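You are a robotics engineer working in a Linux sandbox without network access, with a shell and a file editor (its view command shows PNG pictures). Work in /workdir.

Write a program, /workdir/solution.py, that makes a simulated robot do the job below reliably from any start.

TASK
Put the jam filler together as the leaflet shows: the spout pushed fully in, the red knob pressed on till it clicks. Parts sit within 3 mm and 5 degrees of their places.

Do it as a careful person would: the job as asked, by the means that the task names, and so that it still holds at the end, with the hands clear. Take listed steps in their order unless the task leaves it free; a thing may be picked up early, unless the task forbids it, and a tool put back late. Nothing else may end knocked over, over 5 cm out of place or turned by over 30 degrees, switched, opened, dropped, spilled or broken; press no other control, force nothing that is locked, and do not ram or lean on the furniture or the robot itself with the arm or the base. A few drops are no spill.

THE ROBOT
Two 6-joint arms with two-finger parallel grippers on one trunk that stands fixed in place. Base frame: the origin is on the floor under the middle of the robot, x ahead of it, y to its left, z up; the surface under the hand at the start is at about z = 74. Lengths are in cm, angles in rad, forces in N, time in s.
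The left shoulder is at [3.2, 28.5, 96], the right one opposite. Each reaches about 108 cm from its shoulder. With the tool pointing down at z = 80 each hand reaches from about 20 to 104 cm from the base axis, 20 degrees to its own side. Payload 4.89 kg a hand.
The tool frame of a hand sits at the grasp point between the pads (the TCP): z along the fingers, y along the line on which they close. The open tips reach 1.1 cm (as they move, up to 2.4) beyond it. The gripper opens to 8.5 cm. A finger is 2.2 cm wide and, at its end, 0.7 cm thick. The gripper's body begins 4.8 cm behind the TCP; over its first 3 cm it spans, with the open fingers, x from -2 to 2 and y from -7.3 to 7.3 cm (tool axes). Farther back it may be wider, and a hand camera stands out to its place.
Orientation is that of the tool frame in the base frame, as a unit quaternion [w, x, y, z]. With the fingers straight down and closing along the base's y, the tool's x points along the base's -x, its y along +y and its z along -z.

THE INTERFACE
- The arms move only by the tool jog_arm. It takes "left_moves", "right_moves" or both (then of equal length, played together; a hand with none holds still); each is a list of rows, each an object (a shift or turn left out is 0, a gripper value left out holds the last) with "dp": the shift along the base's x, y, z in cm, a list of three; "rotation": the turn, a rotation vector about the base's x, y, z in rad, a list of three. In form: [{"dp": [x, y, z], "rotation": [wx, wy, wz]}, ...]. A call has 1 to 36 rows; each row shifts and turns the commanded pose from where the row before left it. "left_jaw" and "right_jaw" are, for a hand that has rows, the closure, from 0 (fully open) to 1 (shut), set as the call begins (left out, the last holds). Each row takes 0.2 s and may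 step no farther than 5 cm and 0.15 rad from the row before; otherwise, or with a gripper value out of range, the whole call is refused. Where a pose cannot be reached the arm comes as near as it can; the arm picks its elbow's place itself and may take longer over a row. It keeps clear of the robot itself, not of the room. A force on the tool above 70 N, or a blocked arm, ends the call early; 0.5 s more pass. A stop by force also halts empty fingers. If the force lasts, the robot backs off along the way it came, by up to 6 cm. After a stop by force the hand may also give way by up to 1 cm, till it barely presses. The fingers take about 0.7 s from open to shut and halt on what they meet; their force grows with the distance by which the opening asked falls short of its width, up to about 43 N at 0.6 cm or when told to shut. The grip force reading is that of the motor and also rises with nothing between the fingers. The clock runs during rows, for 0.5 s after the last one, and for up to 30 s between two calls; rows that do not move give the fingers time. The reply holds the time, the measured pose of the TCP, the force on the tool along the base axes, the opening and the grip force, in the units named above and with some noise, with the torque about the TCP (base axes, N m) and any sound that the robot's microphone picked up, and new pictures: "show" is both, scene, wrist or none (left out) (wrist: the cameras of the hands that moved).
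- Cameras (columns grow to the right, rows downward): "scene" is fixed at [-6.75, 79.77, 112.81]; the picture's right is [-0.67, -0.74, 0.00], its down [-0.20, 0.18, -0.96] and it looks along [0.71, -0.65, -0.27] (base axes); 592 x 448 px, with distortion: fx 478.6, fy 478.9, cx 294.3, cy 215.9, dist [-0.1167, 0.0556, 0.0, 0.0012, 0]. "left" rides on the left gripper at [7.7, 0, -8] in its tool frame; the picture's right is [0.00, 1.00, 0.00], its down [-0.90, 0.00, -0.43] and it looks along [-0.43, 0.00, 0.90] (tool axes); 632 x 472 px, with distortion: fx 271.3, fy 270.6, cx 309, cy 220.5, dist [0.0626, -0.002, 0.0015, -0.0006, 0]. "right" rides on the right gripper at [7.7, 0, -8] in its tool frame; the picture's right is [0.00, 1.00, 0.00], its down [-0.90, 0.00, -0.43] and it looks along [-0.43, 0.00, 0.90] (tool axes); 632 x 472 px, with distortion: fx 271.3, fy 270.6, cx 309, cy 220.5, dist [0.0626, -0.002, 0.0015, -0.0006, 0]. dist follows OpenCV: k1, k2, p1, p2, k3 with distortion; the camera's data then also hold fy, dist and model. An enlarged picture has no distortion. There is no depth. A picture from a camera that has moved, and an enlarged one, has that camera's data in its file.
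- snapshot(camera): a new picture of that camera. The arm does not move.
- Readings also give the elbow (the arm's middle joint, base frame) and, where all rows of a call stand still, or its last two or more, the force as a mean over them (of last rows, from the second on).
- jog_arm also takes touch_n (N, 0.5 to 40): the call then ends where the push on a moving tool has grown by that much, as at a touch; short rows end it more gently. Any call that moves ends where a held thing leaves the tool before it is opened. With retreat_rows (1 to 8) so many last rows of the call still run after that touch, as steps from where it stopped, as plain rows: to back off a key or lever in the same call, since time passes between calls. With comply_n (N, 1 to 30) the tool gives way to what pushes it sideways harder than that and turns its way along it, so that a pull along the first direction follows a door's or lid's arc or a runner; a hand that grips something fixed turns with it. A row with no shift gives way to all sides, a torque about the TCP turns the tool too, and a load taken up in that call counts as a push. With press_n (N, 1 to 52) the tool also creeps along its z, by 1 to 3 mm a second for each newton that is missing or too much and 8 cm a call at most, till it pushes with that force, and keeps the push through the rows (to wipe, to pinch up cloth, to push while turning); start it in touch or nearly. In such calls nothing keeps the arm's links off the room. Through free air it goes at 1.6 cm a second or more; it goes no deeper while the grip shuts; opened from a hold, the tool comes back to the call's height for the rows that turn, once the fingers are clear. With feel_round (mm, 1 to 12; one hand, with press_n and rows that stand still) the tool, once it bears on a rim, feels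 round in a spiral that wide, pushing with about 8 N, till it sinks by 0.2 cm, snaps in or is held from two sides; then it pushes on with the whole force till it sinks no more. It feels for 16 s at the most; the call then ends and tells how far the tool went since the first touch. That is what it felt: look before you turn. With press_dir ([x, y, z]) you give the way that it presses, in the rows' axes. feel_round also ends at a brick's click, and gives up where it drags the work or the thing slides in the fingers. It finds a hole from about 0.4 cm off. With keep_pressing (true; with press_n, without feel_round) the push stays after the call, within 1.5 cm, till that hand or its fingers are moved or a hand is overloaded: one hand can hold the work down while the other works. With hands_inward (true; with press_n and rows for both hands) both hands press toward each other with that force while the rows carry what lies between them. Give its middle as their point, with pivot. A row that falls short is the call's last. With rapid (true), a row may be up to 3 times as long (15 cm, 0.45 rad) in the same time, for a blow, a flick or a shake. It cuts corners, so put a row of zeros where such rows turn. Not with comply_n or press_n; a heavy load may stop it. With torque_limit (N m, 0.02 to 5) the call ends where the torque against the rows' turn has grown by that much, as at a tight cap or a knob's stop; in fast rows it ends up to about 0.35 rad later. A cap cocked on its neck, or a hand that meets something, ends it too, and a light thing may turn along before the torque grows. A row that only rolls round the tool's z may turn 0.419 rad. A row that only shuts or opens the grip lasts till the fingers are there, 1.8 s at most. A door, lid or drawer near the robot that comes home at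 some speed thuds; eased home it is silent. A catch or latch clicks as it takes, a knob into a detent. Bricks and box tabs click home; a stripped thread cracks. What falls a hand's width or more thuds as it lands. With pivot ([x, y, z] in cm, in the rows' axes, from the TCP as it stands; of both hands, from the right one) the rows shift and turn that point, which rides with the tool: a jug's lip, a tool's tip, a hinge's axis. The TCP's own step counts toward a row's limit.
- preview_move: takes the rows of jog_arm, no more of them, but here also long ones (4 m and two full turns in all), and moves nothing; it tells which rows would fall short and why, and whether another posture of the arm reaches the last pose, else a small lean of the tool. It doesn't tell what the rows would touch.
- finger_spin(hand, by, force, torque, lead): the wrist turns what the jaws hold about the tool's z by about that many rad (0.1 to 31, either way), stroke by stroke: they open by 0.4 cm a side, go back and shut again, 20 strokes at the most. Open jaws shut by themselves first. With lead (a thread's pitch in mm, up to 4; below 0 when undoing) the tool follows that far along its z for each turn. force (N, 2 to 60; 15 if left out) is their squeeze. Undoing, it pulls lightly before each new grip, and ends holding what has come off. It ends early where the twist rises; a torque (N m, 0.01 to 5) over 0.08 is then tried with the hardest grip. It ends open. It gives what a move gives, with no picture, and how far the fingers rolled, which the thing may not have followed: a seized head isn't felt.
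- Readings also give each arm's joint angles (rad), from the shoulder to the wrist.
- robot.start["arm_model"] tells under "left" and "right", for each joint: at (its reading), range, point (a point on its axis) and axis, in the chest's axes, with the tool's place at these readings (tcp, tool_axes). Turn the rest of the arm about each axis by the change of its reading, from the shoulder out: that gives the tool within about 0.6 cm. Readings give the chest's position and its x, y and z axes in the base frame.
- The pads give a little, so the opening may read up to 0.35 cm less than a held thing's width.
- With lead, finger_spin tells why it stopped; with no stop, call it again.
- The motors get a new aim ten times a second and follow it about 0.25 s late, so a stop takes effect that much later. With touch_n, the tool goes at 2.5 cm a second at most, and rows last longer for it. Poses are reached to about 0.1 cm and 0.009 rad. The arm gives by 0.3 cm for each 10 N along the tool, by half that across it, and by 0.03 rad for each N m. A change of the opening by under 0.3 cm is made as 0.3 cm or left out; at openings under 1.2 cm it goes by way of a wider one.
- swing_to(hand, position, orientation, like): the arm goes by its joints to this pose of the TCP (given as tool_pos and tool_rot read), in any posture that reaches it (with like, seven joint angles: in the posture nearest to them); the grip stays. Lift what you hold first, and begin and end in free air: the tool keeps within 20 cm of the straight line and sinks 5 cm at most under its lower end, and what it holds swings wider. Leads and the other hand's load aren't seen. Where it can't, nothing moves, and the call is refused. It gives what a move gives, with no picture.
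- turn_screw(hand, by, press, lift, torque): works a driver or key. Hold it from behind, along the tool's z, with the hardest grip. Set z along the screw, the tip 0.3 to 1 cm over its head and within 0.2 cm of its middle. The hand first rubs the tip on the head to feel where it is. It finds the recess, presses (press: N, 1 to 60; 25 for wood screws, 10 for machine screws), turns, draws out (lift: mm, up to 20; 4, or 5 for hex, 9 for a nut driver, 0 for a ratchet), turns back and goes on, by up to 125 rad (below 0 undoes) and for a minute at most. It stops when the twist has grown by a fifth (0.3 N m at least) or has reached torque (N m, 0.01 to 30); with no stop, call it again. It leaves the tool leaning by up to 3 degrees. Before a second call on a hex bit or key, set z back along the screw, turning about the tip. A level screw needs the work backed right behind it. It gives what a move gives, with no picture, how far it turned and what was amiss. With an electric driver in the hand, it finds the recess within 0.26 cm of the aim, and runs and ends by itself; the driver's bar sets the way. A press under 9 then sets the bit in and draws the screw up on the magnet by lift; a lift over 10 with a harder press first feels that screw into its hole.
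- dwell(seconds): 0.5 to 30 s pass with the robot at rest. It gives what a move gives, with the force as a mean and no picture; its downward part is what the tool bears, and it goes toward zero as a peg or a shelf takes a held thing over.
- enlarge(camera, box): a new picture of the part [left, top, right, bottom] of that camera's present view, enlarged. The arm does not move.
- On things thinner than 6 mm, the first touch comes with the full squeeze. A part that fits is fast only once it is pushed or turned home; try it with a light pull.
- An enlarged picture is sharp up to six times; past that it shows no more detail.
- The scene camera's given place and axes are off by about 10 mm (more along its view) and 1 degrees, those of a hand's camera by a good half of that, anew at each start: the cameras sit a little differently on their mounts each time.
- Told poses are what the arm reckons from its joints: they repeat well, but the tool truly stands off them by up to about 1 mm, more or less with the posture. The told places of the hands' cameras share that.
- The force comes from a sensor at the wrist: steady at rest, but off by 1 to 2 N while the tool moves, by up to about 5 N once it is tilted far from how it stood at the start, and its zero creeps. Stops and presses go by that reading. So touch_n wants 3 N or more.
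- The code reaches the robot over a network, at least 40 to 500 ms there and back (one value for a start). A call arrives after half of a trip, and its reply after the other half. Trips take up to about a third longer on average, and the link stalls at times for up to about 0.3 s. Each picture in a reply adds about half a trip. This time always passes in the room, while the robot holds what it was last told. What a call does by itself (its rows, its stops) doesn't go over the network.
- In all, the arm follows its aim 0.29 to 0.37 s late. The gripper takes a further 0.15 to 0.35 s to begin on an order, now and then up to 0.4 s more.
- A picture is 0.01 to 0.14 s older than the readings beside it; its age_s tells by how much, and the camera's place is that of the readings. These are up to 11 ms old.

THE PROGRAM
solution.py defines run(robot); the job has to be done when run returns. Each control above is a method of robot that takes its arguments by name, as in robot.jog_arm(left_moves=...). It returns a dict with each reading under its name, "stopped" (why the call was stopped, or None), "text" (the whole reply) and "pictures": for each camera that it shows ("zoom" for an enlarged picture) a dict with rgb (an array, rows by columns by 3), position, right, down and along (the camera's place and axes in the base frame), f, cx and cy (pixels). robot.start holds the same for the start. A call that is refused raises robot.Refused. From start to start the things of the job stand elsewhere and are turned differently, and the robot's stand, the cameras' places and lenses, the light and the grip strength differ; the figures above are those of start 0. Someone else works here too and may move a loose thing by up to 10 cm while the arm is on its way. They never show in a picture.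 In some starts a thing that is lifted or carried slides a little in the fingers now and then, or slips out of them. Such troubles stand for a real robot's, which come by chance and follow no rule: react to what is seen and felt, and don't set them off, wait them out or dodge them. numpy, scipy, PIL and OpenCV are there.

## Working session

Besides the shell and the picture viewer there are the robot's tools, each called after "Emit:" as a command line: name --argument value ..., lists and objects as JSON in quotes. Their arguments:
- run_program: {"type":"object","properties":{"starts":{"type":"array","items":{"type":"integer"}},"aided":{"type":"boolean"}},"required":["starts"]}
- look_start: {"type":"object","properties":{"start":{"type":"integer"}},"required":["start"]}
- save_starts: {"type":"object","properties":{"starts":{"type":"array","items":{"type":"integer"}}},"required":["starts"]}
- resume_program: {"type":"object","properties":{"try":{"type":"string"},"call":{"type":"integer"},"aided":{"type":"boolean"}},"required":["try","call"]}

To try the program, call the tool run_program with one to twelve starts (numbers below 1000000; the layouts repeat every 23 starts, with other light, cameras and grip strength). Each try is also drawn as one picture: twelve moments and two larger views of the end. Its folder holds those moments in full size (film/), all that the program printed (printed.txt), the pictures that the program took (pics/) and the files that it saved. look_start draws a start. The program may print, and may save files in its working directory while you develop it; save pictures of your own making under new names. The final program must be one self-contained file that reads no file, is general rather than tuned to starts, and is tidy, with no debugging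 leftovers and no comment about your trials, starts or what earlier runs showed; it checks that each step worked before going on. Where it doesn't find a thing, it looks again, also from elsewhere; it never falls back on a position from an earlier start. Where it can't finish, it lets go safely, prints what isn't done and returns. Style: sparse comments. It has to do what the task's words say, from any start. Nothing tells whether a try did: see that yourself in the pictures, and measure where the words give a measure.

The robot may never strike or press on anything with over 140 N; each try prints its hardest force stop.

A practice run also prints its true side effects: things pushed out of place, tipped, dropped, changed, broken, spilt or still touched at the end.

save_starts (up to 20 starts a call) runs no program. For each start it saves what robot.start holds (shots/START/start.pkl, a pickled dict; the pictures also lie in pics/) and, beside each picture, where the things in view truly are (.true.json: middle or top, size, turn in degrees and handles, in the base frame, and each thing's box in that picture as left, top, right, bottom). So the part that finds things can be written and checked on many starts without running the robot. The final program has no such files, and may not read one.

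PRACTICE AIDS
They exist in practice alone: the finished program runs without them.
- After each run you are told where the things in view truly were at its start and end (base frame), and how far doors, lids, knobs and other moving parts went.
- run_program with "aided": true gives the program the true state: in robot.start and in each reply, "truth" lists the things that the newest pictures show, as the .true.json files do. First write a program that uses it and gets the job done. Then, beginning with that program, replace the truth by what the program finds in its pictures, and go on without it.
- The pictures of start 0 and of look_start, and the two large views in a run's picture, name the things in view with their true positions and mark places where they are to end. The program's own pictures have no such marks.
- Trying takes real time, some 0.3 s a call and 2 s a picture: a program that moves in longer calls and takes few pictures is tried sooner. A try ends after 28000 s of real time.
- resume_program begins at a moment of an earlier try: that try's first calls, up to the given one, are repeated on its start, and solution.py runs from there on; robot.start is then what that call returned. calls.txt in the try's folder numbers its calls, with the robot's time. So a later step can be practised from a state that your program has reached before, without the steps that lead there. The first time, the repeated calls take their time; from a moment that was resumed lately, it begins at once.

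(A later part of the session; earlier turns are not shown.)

Emit:
run_program --starts '[279,280,281,282,283,284,285,286]'

```text
start 279: the program ran to its end; ended at 649 s after 248 calls; force stops 0; side effects: none; picture: runs/056_start279/film.png
truly, at the start (base frame, cm): valve ball middle [64.0, -3.0, 77.0], turned -90.0 degrees; return spring middle [87.1, 3.2, 75.0], turned 90.0 degrees; plunger middle [79.0, -4.0, 81.5], turned -90.0 degrees; jam hopper middle [83.0, -34.2, 79.2], turned 153.0 degrees; hopper cover middle [66.3, -39.1, 76.6], turned 38.0 degrees; filling spout middle [62.5, -14.9, 77.2], turned 173.0 degrees; palm knob middle [57.2, 2.9, 75.5], turned 144.0 degrees; filler pump middle [74.5, -16.0, 79.5], turned -90.0 degrees; filler board middle [71.5, -16.0, 75.7], turned -90.0 degrees; leaflet middle [75.5, 35.0, 87.3], turned -83.0 degrees
truly, at the end (base frame, cm): valve ball middle [76.0, -16.0, 78.8], turned -49.0 degrees; return spring middle [76.0, -16.0, 80.4], turned 120.0 degrees; plunger middle [76.0, -16.0, 88.3], turned -100.0 degrees; jam hopper middle [76.0, -16.0, 86.2], turned 165.0 degrees; hopper cover middle [76.0, -16.0, 90.9], turned 58.0 degrees; filling spout middle [68.9, -16.0, 79.7], turned 72.0 degrees; palm knob middle [76.0, -16.0, 95.0], turned 153.0 degrees; leaflet middle [75.5, 35.0, 87.3], turned -83.0 degrees

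start 280: the program ran to its end; ended at 623 s after 258 calls; force stops 0; side effects: none; picture: runs/056_start280/film.png
truly, at the start (base frame, cm): valve ball middle [74.0, 7.0, 77.0], turned -90.0 degrees; return spring middle [80.6, 6.2, 76.8], turned -161.0 degrees; plunger middle [89.0, 6.0, 81.5], turned -90.0 degrees; jam hopper middle [91.3, -22.6, 79.2], turned 26.0 degrees; hopper cover middle [74.7, -24.5, 76.6], turned -90.0 degrees; filling spout middle [72.5, -4.9, 77.2], turned 169.0 degrees; palm knob middle [92.6, 14.0, 76.7], turned 18.0 degrees; filler pump middle [84.5, -6.0, 79.5], turned -90.0 degrees; filler board middle [81.5, -6.0, 75.7], turned -90.0 degrees
truly, at the end (base frame, cm): valve ball middle [86.0, -6.0, 78.8], turned -103.0 degrees; return spring middle [86.0, -6.0, 80.4], turned 177.0 degrees; plunger middle [86.0, -6.0, 88.3], turned -91.0 degrees; jam hopper middle [86.1, -6.0, 86.2], turned 33.0 degrees; hopper cover middle [86.0, -6.1, 90.9], turned 160.0 degrees; filling spout middle [78.9, -6.0, 79.7], turned -14.0 degrees; palm knob middle [86.0, -6.0, 95.0], turned -52.0 degrees
the fingers missed the spring

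start 281: the program ran to its end; ended at 488 s after 229 calls; force stops 0; side effects: none; picture: runs/056_start281/film.png
truly, at the start (base frame, cm): valve ball middle [69.0, 2.0, 77.0], turned -90.0 degrees; return spring middle [67.5, 6.4, 76.8], turned -151.0 degrees; plunger middle [84.0, 1.0, 81.5], turned -90.0 degrees; jam hopper middle [85.3, -32.8, 79.2], turned 77.0 degrees; hopper cover middle [67.1, -29.4, 76.6], turned 46.0 degrees; filling spout middle [67.5, -9.9, 77.2], turned 169.0 degrees; palm knob middle [73.3, 5.5, 76.7], turned -72.0 degrees; leaflet middle [78.0, 41.6, 87.3], turned -92.0 degrees; filler board middle [76.5, -11.0, 75.7], turned -90.0 degrees; filler pump middle [79.5, -11.0, 79.5], turned -90.0 degrees
truly, at the end (base frame, cm): valve ball middle [81.1, -11.1, 78.8], turned 8.0 degrees; return spring middle [81.0, -11.1, 80.4], turned -172.0 degrees; plunger middle [81.0, -11.0, 88.3], turned -30.0 degrees; jam hopper middle [81.0, -11.0, 86.2], turned 99.0 degrees; hopper cover middle [81.1, -11.0, 90.9], turned 56.0 degrees; filling spout middle [73.9, -11.0, 79.7], turned -53.0 degrees; palm knob middle [81.0, -11.0, 95.0], turned -82.0 degrees

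start 282: the program ran to its end; ended at 559 s after 228 calls; force stops 0; side effects: none; picture: runs/056_start282/film.png
truly, at the start (base frame, cm): valve ball middle [74.0, 7.0, 77.0], turned -90.0 degrees; return spring middle [67.9, 19.0, 75.6], turned 57.0 degrees; plunger middle [89.0, 6.0, 81.5], turned -90.0 degrees; jam hopper middle [90.8, -31.0, 79.2], turned 12.0 degrees; hopper cover middle [72.9, -22.6, 76.6], turned 144.0 degrees; filling spout middle [72.5, -4.9, 77.2], turned 170.0 degrees; palm knob middle [79.4, 13.9, 76.7], turned -26.0 degrees; filler pump middle [84.5, -6.0, 79.5], turned -90.0 degrees; filler board middle [81.5, -6.0, 75.7], turned -90.0 degrees
truly, at the end (base frame, cm): valve ball middle [86.0, -6.0, 78.8], turned -100.0 degrees; return spring middle [86.0, -6.0, 80.4], turned 44.0 degrees; plunger middle [86.0, -6.0, 88.3], turned -90.0 degrees; jam hopper middle [86.0, -6.0, 86.2], turned 20.0 degrees; hopper cover middle [86.1, -6.0, 90.9], turned 24.0 degrees; filling spout middle [78.9, -6.0, 79.7], turned -18.0 degrees; palm knob middle [86.0, -6.0, 95.0], turned -66.0 degrees

start 283: the program ran to its end; ended at 787 s after 283 calls; force stops 0; side effects: none; picture: runs/056_start283/film.png
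truly, at the start (base frame, cm): valve ball middle [74.0, 7.0, 77.0], turned -90.0 degrees; return spring middle [91.3, 14.3, 76.8], turned -6.0 degrees; plunger middle [89.0, 6.0, 81.5], turned -90.0 degrees; jam hopper middle [93.6, -26.6, 79.2], turned 152.0 degrees; hopper cover middle [70.3, -20.9, 76.6], turned 80.0 degrees; filling spout middle [72.5, -4.9, 77.2], turned 172.0 degrees; palm knob middle [68.6, 21.7, 75.5], turned -32.0 degrees; filler pump middle [84.5, -6.0, 79.5], turned -90.0 degrees; filler board middle [81.5, -6.0, 75.7], turned -90.0 degrees
truly, at the end (base frame, cm): valve ball middle [86.0, -6.1, 78.8], turned -100.0 degrees; return spring middle [86.1, -6.0, 80.4], turned -12.0 degrees; plunger middle [86.0, -6.0, 88.3], turned 131.0 degrees; jam hopper middle [86.0, -6.0, 86.2], turned -157.0 degrees; hopper cover middle [86.0, -6.1, 90.9], turned -39.0 degrees; filling spout middle [78.9, -6.0, 79.7], turned 31.0 degrees; palm knob middle [86.0, -6.0, 95.0], turned -143.0 degrees
the spring slipped out of the fingers
the plunger slipped out of the fingers

start 284: the program ran to its end; ended at 539 s after 228 calls; force stops 0; side effects: none; picture: runs/056_start284/film.png
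truly, at the start (base frame, cm): valve ball middle [69.0, 7.0, 77.0], turned -90.0 degrees; return spring middle [80.4, 16.9, 76.8], turned -43.0 degrees; plunger middle [84.0, 6.0, 81.5], turned -90.0 degrees; jam hopper middle [83.3, -38.6, 77.8], turned -179.0 degrees; hopper cover middle [67.1, -22.4, 76.6], turned -169.0 degrees; filling spout middle [67.5, -4.9, 77.2], turned 177.0 degrees; palm knob middle [76.4, 5.3, 76.7], turned -116.0 degrees; filler board middle [76.5, -6.0, 75.7], turned -90.0 degrees; filler pump middle [79.5, -6.0, 79.5], turned -90.0 degrees; leaflet middle [83.2, 45.7, 87.3], turned -90.0 degrees
truly, at the end (base frame, cm): valve ball middle [81.0, -6.0, 78.8], turned -34.0 degrees; return spring middle [81.1, -6.0, 80.4], turned -33.0 degrees; plunger middle [81.0, -6.0, 88.3], turned -10.0 degrees; jam hopper middle [81.0, -6.1, 86.2], turned 36.0 degrees; hopper cover middle [81.0, -6.0, 90.9], turned -159.0 degrees; filling spout middle [73.9, -6.0, 79.7], turned 27.0 degrees; palm knob middle [81.0, -6.0, 95.0], turned -156.0 degrees

start 285: the program ran to its end; ended at 527 s after 229 calls; force stops 0; side effects: none; picture: runs/056_start285/film.png
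truly, at the start (base frame, cm): valve ball middle [64.0, 7.0, 77.0], turned -90.0 degrees; return spring middle [62.7, 11.1, 76.8], turned -84.0 degrees; plunger middle [79.0, 6.0, 81.5], turned -90.0 degrees; jam hopper middle [82.7, -26.3, 79.2], turned 13.0 degrees; hopper cover middle [62.7, -22.7, 76.6], turned -95.0 degrees; filling spout middle [62.5, -4.9, 77.2], turned 169.0 degrees; palm knob middle [81.2, 16.6, 76.7], turned 36.0 degrees; filler pump middle [74.5, -6.0, 79.5], turned -90.0 degrees; filler board middle [71.5, -6.0, 75.7], turned -90.0 degrees; leaflet middle [72.9, 46.4, 87.3], turned -91.0 degrees
truly, at the end (base frame, cm): valve ball middle [76.0, -6.0, 78.8], turned -103.0 degrees; return spring middle [76.0, -6.0, 80.4], turned -90.0 degrees; plunger middle [76.1, -6.0, 88.3], turned -100.0 degrees; jam hopper middle [76.1, -6.0, 86.2], turned 22.0 degrees; hopper cover middle [76.1, -6.0, 90.9], turned -84.0 degrees; filling spout middle [68.9, -6.0, 79.7], turned 73.0 degrees; palm knob middle [76.1, -6.0, 95.0], turned 66.0 degrees; leaflet middle [72.9, 46.4, 87.3], turned -91.0 degrees

start 286: the program ran to its end; ended at 535 s after 229 calls; force stops 0; side effects: none; picture: runs/056_start286/film.png
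truly, at the start (base frame, cm): valve ball middle [64.0, 7.0, 77.0], turned -90.0 degrees; return spring middle [63.4, -14.8, 76.8], turned -53.0 degrees; plunger middle [79.0, 6.0, 81.5], turned -90.0 degrees; jam hopper middle [77.2, -20.4, 79.2], turned 179.0 degrees; hopper cover middle [63.3, -32.9, 76.4], turned -78.0 degrees; filling spout middle [62.5, -4.9, 77.2], turned 174.0 degrees; palm knob middle [85.7, 7.0, 75.5], turned -45.0 degrees; filler pump middle [74.5, -6.0, 79.5], turned -90.0 degrees; leaflet middle [68.1, 45.4, 87.3], turned -91.0 degrees; filler board middle [71.5, -6.0, 75.7], turned -90.0 degrees
truly, at the end (base frame, cm): valve ball middle [76.0, -6.0, 78.8], turned -100.0 degrees; return spring middle [76.0, -6.0, 80.4], turned -44.0 degrees; plunger middle [76.0, -6.0, 88.3], turned -99.0 degrees; jam hopper middle [76.0, -6.0, 86.2], turned -179.0 degrees; hopper cover middle [76.0, -6.0, 90.9], turned -48.0 degrees; filling spout middle [68.9, -6.0, 79.7], turned 73.0 degrees; palm knob middle [76.0, -6.0, 95.0], turned -115.0 degrees; leaflet middle [68.1, 45.4, 87.3], turned -91.0 degrees
```

View /workdir/runs/056_start283/film.png

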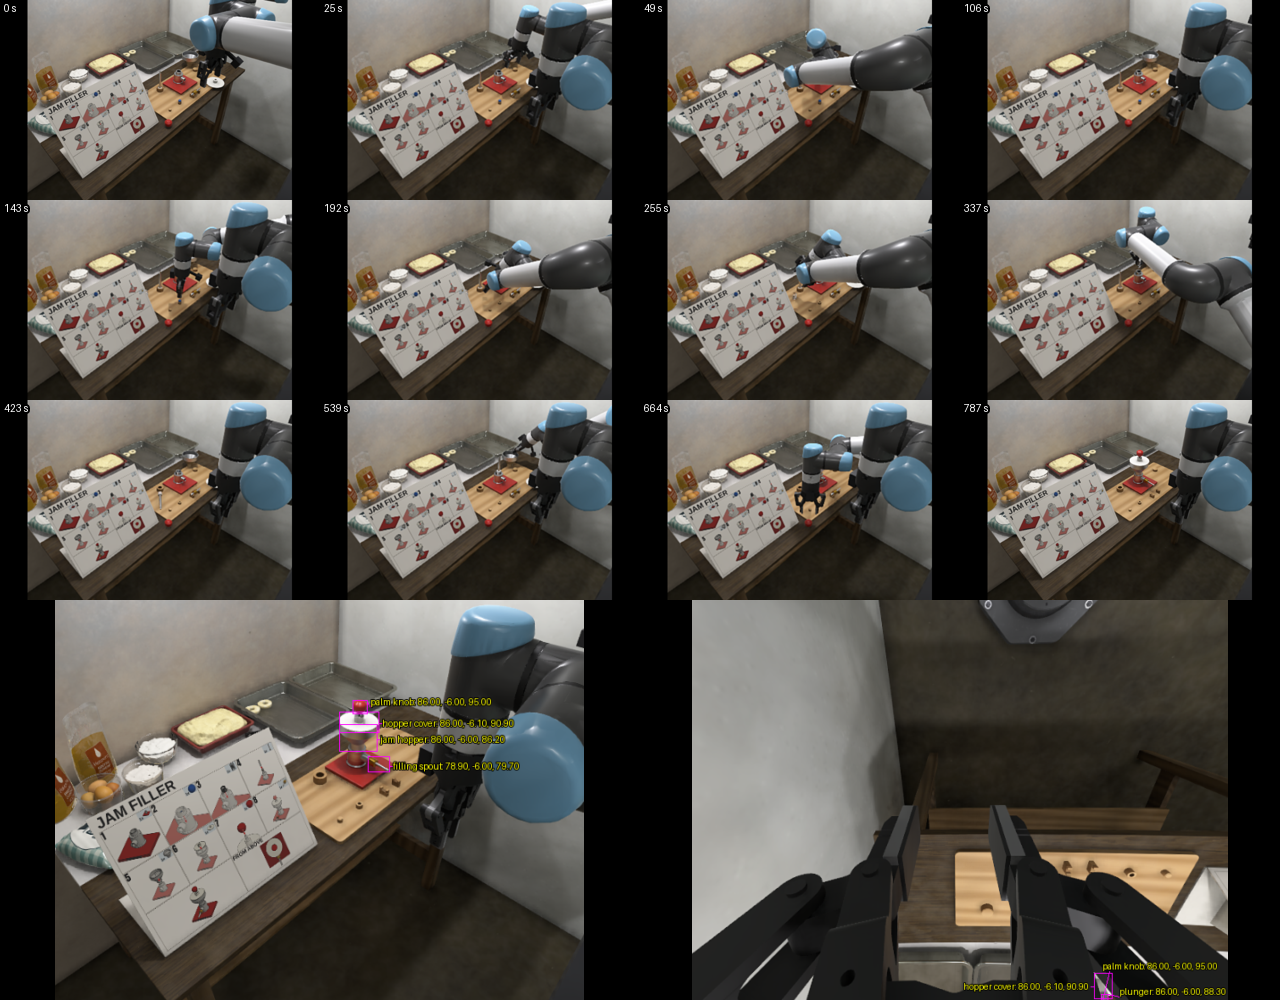

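```bash
cd /workdir; for s in 279 280 281 282 283 284 285 286; do echo "== $s"; cat runs/056_start$s/printed.txt; done; ls runs/056_start283; ls runs/055_start273/pics | head -100 | tr '\n' ' '; cat runs/055_start273/printed.txt
```

```text
== 279
== 280
the fingers missed the spring
== 281
== 282
== 283
the spring slipped out of the fingers
the plunger slipped out of the fingers
== 284
== 285
== 286
calls.txt
film
film.png
pics
printed.txt
solution.py
000_left.json 000_left.png 000_right.json 000_right.png 000_scene.json 000_scene.png 001_zoom.json 001_zoom.png 002_zoom.json 002_zoom.png 007_zoom.json 007_zoom.png 010_zoom.json 010_zoom.png 012_zoom.json 012_zoom.png 015_zoom.json 015_zoom.png 017_zoom.json 017_zoom.png 020_zoom.json 020_zoom.png 022_zoom.json 022_zoom.png 025_zoom.json 025_zoom.png 030_zoom.json 030_zoom.png 033_zoom.json 033_zoom.png 035_zoom.json 035_zoom.png 038_zoom.json 038_zoom.png 040_zoom.json 040_zoom.png 043_zoom.json 043_zoom.png 045_zoom.json 045_zoom.png 048_zoom.json 048_zoom.png 051_zoom.json 051_zoom.png 052_zoom.json 052_zoom.png 055_zoom.json 055_zoom.png 057_zoom.json 057_zoom.png 062_zoom.json 062_zoom.png 070_zoom.json 070_zoom.png 071_zoom.json 071_zoom.png 074_zoom.json 074_zoom.png 075_zoom.json 075_zoom.png 082_zoom.json 082_zoom.png 086_zoom.json 086_zoom.png 089_zoom.json 089_zoom.png 094_zoom.json 094_zoom.png 101_zoom.json 101_zoom.png 102_zoom.json 102_zoom.png 105_zoom.json 105_zoom.png 106_zoom.json 106_zoom.png 113_zoom.json 113_zoom.png 117_zoom.json 117_zoom.png 119_zoom.json 119_zoom.png 124_zoom.json 124_zoom.png 131_zoom.json 131_zoom.png 132_zoom.json 132_zoom.png 134_zoom.json 134_zoom.png 135_zoom.json 135_zoom.png 137_zoom.json 137_zoom.png 138_zoom.json 138_zoom.png 146_zoom.json 146_zoom.png 147_zoom.json 147_zoom.png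 the plunger keeps sliding in the fingers
the plunger keeps sliding in the fingers
the knob slipped out of the fingers
the knob slipped out of the fingers
```

Emit:
run_program --starts '[287,288,289,290,291,292,293]'

```text
start 287: the program ran to its end; ended at 636 s after 247 calls; force stops 0; side effects: none; picture: runs/057_start287/film.png
truly, at the start (base frame, cm): valve ball middle [64.0, -3.0, 77.0], turned -90.0 degrees; return spring middle [74.7, -1.3, 76.8], turned -100.0 degrees; plunger middle [79.0, -4.0, 81.5], turned -90.0 degrees; jam hopper middle [80.8, -39.3, 79.2], turned 27.0 degrees; hopper cover middle [64.7, -42.9, 76.4], turned -119.0 degrees; filling spout middle [62.6, -14.9, 77.2], turned 180.0 degrees; palm knob middle [79.7, 2.0, 76.7], turned 10.0 degrees; leaflet middle [71.7, 34.5, 87.3], turned -88.0 degrees; filler pump middle [74.5, -16.0, 79.5], turned -90.0 degrees; filler board middle [71.5, -16.0, 75.7], turned -90.0 degrees
truly, at the end (base frame, cm): valve ball middle [76.0, -16.0, 78.8], turned -101.0 degrees; return spring middle [76.0, -16.0, 80.4], turned 109.0 degrees; plunger middle [76.0, -16.0, 88.3], turned -100.0 degrees; jam hopper middle [76.0, -16.1, 86.2], turned 65.0 degrees; hopper cover middle [76.0, -16.0, 90.9], turned -88.0 degrees; filling spout middle [68.9, -16.0, 79.7], turned 71.0 degrees; palm knob middle [76.0, -16.0, 95.0], turned -38.0 degrees; leaflet middle [71.7, 34.5, 87.3], turned -88.0 degrees

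start 288: the program ran to its end; ended at 717 s after 270 calls; force stops 0; side effects: none; picture: runs/057_start288/film.png
truly, at the start (base frame, cm): valve ball middle [69.0, -3.0, 77.0], turned -90.0 degrees; return spring middle [84.8, 9.8, 76.8], turned 114.0 degrees; plunger middle [84.0, -4.0, 81.5], turned -90.0 degrees; jam hopper middle [95.4, -33.8, 77.7], turned 102.0 degrees; hopper cover middle [66.4, -40.4, 76.4], turned 10.0 degrees; filling spout middle [67.5, -14.9, 77.2], turned 177.0 degrees; palm knob middle [79.9, 14.5, 75.7], turned -109.0 degrees; leaflet middle [78.8, 36.8, 87.3], turned -86.0 degrees
truly, at the end (base frame, cm): valve ball middle [81.0, -16.0, 78.8], turned -104.0 degrees; return spring middle [80.9, -16.0, 80.4], turned 85.0 degrees; plunger middle [81.0, -16.0, 88.3], turned -100.0 degrees; jam hopper middle [81.0, -16.1, 86.2], turned 176.0 degrees; hopper cover middle [81.1, -16.0, 90.9], turned 31.0 degrees; filling spout middle [73.9, -16.0, 79.7], turned -18.0 degrees; palm knob middle [81.0, -16.0, 95.0], turned 25.0 degrees

start 289: the program ran to its end; ended at 664 s after 257 calls; force stops 0; side effects: none; picture: runs/057_start289/film.png
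truly, at the start (base frame, cm): valve ball middle [69.0, -3.0, 77.0], turned -90.0 degrees; return spring middle [79.2, -0.5, 76.8], turned -106.0 degrees; plunger middle [84.0, -4.0, 81.5], turned -90.0 degrees; jam hopper middle [87.3, -33.1, 79.2], turned -141.0 degrees; hopper cover middle [67.0, -42.6, 76.2], turned -47.0 degrees; filling spout middle [67.5, -14.9, 77.2], turned 175.0 degrees; palm knob middle [86.5, 9.8, 76.7], turned -164.0 degrees; leaflet middle [75.6, 36.6, 87.3], turned -90.0 degrees; filler pump middle [79.5, -16.0, 79.5], turned -90.0 degrees; filler board middle [76.5, -16.0, 75.7], turned -90.0 degrees
truly, at the end (base frame, cm): valve ball middle [81.0, -16.0, 78.8], turned -100.0 degrees; return spring middle [81.0, -16.0, 80.4], turned -119.0 degrees; plunger middle [81.0, -16.0, 88.3], turned -101.0 degrees; jam hopper middle [81.0, -16.0, 86.2], turned -123.0 degrees; hopper cover middle [81.1, -16.0, 90.9], turned -17.0 degrees; filling spout middle [73.9, -16.0, 79.7], turned -39.0 degrees; palm knob middle [81.0, -16.0, 95.0], turned 172.0 degrees; leaflet middle [75.6, 36.6, 87.3], turned -90.0 degrees
the spring is not where it was

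start 290: the program ran to its end; ended at 548 s after 233 calls; force stops 0; side effects: none; picture: runs/057_start290/film.png
truly, at the start (base frame, cm): valve ball middle [69.0, 2.0, 77.0], turned -90.0 degrees; return spring middle [90.5, 8.1, 75.6], turned -7.0 degrees; plunger middle [84.0, 1.0, 81.5], turned -90.0 degrees; jam hopper middle [88.9, -28.7, 79.2], turned -45.0 degrees; hopper cover middle [69.1, -31.3, 76.6], turned -177.0 degrees; filling spout middle [67.5, -9.9, 77.2], turned 171.0 degrees; palm knob middle [82.8, 10.9, 76.7], turned 25.0 degrees; leaflet middle [79.6, 39.4, 87.3], turned -96.0 degrees; filler pump middle [79.5, -11.0, 79.5], turned -90.0 degrees; filler board middle [76.5, -11.0, 75.7], turned -90.0 degrees
truly, at the end (base frame, cm): valve ball middle [81.0, -11.0, 78.8], turned -92.0 degrees; return spring middle [81.0, -10.9, 80.4], turned 3.0 degrees; plunger middle [81.0, -11.0, 88.3], turned -11.0 degrees; jam hopper middle [81.0, -11.0, 86.2], turned -24.0 degrees; hopper cover middle [81.0, -11.0, 90.9], turned -166.0 degrees; filling spout middle [73.9, -11.0, 79.7], turned -9.0 degrees; palm knob middle [81.0, -11.0, 95.0], turned 16.0 degrees

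start 291: the program ran to its end; ended at 604 s after 245 calls; force stops 0; side effects: none; picture: runs/057_start291/film.png
truly, at the start (base frame, cm): valve ball middle [69.0, -3.0, 77.0], turned -90.0 degrees; return spring middle [83.2, 13.4, 75.2], turned -10.0 degrees; plunger middle [84.0, -4.0, 81.5], turned -90.0 degrees; jam hopper middle [83.6, -49.6, 77.7], turned 23.0 degrees; hopper cover middle [65.3, -37.4, 76.6], turned 74.0 degrees; filling spout middle [67.5, -14.9, 77.2], turned 172.0 degrees; palm knob middle [62.0, -23.0, 75.5], turned 135.0 degrees; filler pump middle [79.5, -16.0, 79.5], turned -90.0 degrees; filler board middle [76.5, -16.0, 75.7], turned -90.0 degrees; leaflet middle [82.0, 35.5, 87.3], turned -90.0 degrees
truly, at the end (base frame, cm): valve ball middle [81.0, -16.0, 78.8], turned -112.0 degrees; return spring middle [81.0, -16.0, 80.4], turned -118.0 degrees; plunger middle [81.0, -16.0, 88.3], turned -100.0 degrees; jam hopper middle [81.0, -16.1, 86.2], turned -127.0 degrees; hopper cover middle [81.0, -16.0, 90.9], turned 94.0 degrees; filling spout middle [73.9, -16.0, 79.7], turned -35.0 degrees; palm knob middle [81.0, -16.0, 95.0], turned 145.0 degrees

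start 292: the program ran to its end; ended at 939 s after 302 calls; force stops 0; side effects: none; picture: runs/057_start292/film.png
truly, at the start (base frame, cm): valve ball middle [64.0, 2.0, 77.0], turned -90.0 degrees; return spring middle [70.4, 9.8, 76.8], turned 45.0 degrees; plunger middle [79.0, 1.0, 81.5], turned -90.0 degrees; jam hopper middle [80.4, -27.8, 79.2], turned -169.0 degrees; hopper cover middle [61.9, -39.0, 76.2], turned 27.0 degrees; filling spout middle [62.5, -9.9, 77.2], turned 174.0 degrees; palm knob middle [89.1, 3.1, 75.7], turned 20.0 degrees; filler pump middle [74.5, -11.0, 79.5], turned -90.0 degrees; filler board middle [71.5, -11.0, 75.7], turned -90.0 degrees; leaflet middle [76.4, 39.4, 87.3], turned -91.0 degrees
truly, at the end (base frame, cm): valve ball middle [76.0, -11.0, 78.8], turned -111.0 degrees; return spring middle [76.0, -11.0, 80.4], turned 25.0 degrees; plunger middle [76.0, -11.0, 88.3], turned -100.0 degrees; jam hopper middle [76.0, -11.0, 86.2], turned -27.0 degrees; hopper cover middle [76.0, -11.0, 90.9], turned 57.0 degrees; filling spout middle [68.9, -11.0, 79.7], turned -12.0 degrees; palm knob middle [76.0, -11.0, 95.0], turned -155.0 degrees; leaflet middle [76.4, 39.4, 87.3], turned -91.0 degrees
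the hopper slipped out of the fingers

start 293: the program ran to its end; ended at 723 s after 250 calls; force stops 0; side effects: none; picture: runs/057_start293/film.png
truly, at the start (base frame, cm): valve ball middle [64.0, 7.0, 77.0], turned -90.0 degrees; return spring middle [69.8, 4.3, 76.8], turned 1.0 degrees; plunger middle [79.0, 6.0, 81.5], turned -90.0 degrees; jam hopper middle [89.6, -25.6, 77.7], turned 145.0 degrees; hopper cover middle [63.2, -28.7, 76.6], turned -23.0 degrees; filling spout middle [62.5, -4.9, 77.2], turned 177.0 degrees; palm knob middle [68.2, 24.0, 75.7], turned 166.0 degrees; leaflet middle [74.9, 46.6, 87.3], turned -92.0 degrees; filler pump middle [74.5, -6.0, 79.5], turned -90.0 degrees; filler board middle [71.5, -6.0, 75.7], turned -90.0 degrees
truly, at the end (base frame, cm): valve ball middle [76.0, -6.0, 78.8], turned -100.0 degrees; return spring middle [76.0, -6.0, 80.4], turned -59.0 degrees; plunger middle [76.1, -6.0, 88.3], turned -100.0 degrees; jam hopper middle [76.0, -6.0, 86.2], turned -58.0 degrees; hopper cover middle [76.1, -6.0, 90.9], turned -3.0 degrees; filling spout middle [68.9, -6.0, 79.7], turned 74.0 degrees; palm knob middle [76.1, -6.0, 95.0], turned 122.0 degrees
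```

```bash
cd /workdir; cmp solution.py dev/final_055.py && echo same; grep -nE "open\(|imwrite|imread|pickle|truth|np\.load|np\.save|dbg|debug|TODO|time\.sleep|^import|^from" solution.py; echo ---; grep -nE "#" solution.py; echo ---; grep -nE "print\(" solution.py; echo; for s in 271 272 273 274 275 276 277 278; do echo "$s: $(tr '\n' ';' < runs/055_start$s/printed.txt)"; done; for d in runs/055_* runs/056_* runs/057_*; do echo -n "$d clicks: "; grep -ci click $d/calls.txt; done; head -5 runs/057_start292/calls.txt
```

```text
same
7:import functools
8:import itertools
10:import cv2
11:import numpy as np
12:from scipy.optimize import least_squares
13:from scipy.spatial.transform import Rotation
---
19:# ---------------------------------------------------------------- geometry
275:# ---------------------------------------------------------------- pictures and edge fitting
521:# ---------------------------------------------------------------- the things of the job
527:# Parts have z along their axis, from the end that is fitted first; the ball has its middle at 0.
547:# Where each part shows its colour: the plunger at its piston, the spout at its brass collar.
551:# The pump's and the board's frames lie on the board's top, on the pump's axis; the port faces -x.
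570:# Measured back from each seat: where a part meets what is already there, and where it may be let go.
633:# ---------------------------------------------------------------- the robot's shape and joints
743:# ---------------------------------------------------------------- moving and looking
793:        # The rows build on the commanded pose, which the robot does not tell; aim is kept in step with it.
1007:# ---------------------------------------------------------------- finding things
1009:# The least scores at which a fit counts as the part: in a wide view, and close up.
1212:        # The rod mirrors its surroundings, so the piston leads.
1256:# ---------------------------------------------------------------- choosing a grip
1258:# Width, (height on the part, depth in the fingers) in order of liking, and leans of the tool from the axis.
1413:# ---------------------------------------------------------------- the job
1415:# Sight, turn of the picture, distance and spot in the picture for the looks that calibrate a camera.
1429:    # Looking
1617:        # The plunger may lean in the bore until the cover centres it.
1621:    # Handling
---
1482:                print(trouble)
1781:            print("no click was heard from the knob")
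1818:            print(trouble)
1839:                    print(trouble)
1861:                print(trouble)
1875:        print(f"Stopped: {trouble}. Not fitted: {', '.join(name for name in SHAPES if name not in job.done)}.")
1880:            print(trouble)

271: 
272: 
273: the plunger keeps sliding in the fingers;the plunger keeps sliding in the fingers;the knob slipped out of the fingers;the knob slipped out of the fingers;
274: 
275: the hopper slipped out of the fingers;no clear way for the hopper;the cover slipped out of the fingers;
276: 
277: 
278: the knob is not where it was;
runs/055_start271 clicks: 0
runs/055_start272 clicks: 0
runs/055_start273 clicks: 0
runs/055_start274 clicks: 0
runs/055_start275 clicks: 0
runs/055_start276 clicks: 0
runs/055_start277 clicks: 0
runs/055_start278 clicks: 0
runs/056_start279 clicks: 0
runs/056_start280 clicks: 0
runs/056_start281 clicks: 0
runs/056_start282 clicks: 0
runs/056_start283 clicks: 0
runs/056_start284 clicks: 0
runs/056_start285 clicks: 0
runs/056_start286 clicks: 0
runs/057_start287 clicks: 0
runs/057_start288 clicks: 0
runs/057_start289 clicks: 0
runs/057_start290 clicks: 0
runs/057_start291 clicks: 0
runs/057_start292 clicks: 0
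runs/057_start293 clicks: 0
1 0.3 s enlarge
2 1.1 s enlarge
3 6.3 s jog_arm
4 7.6 s jog_arm
5 10.4 s jog_arm
```

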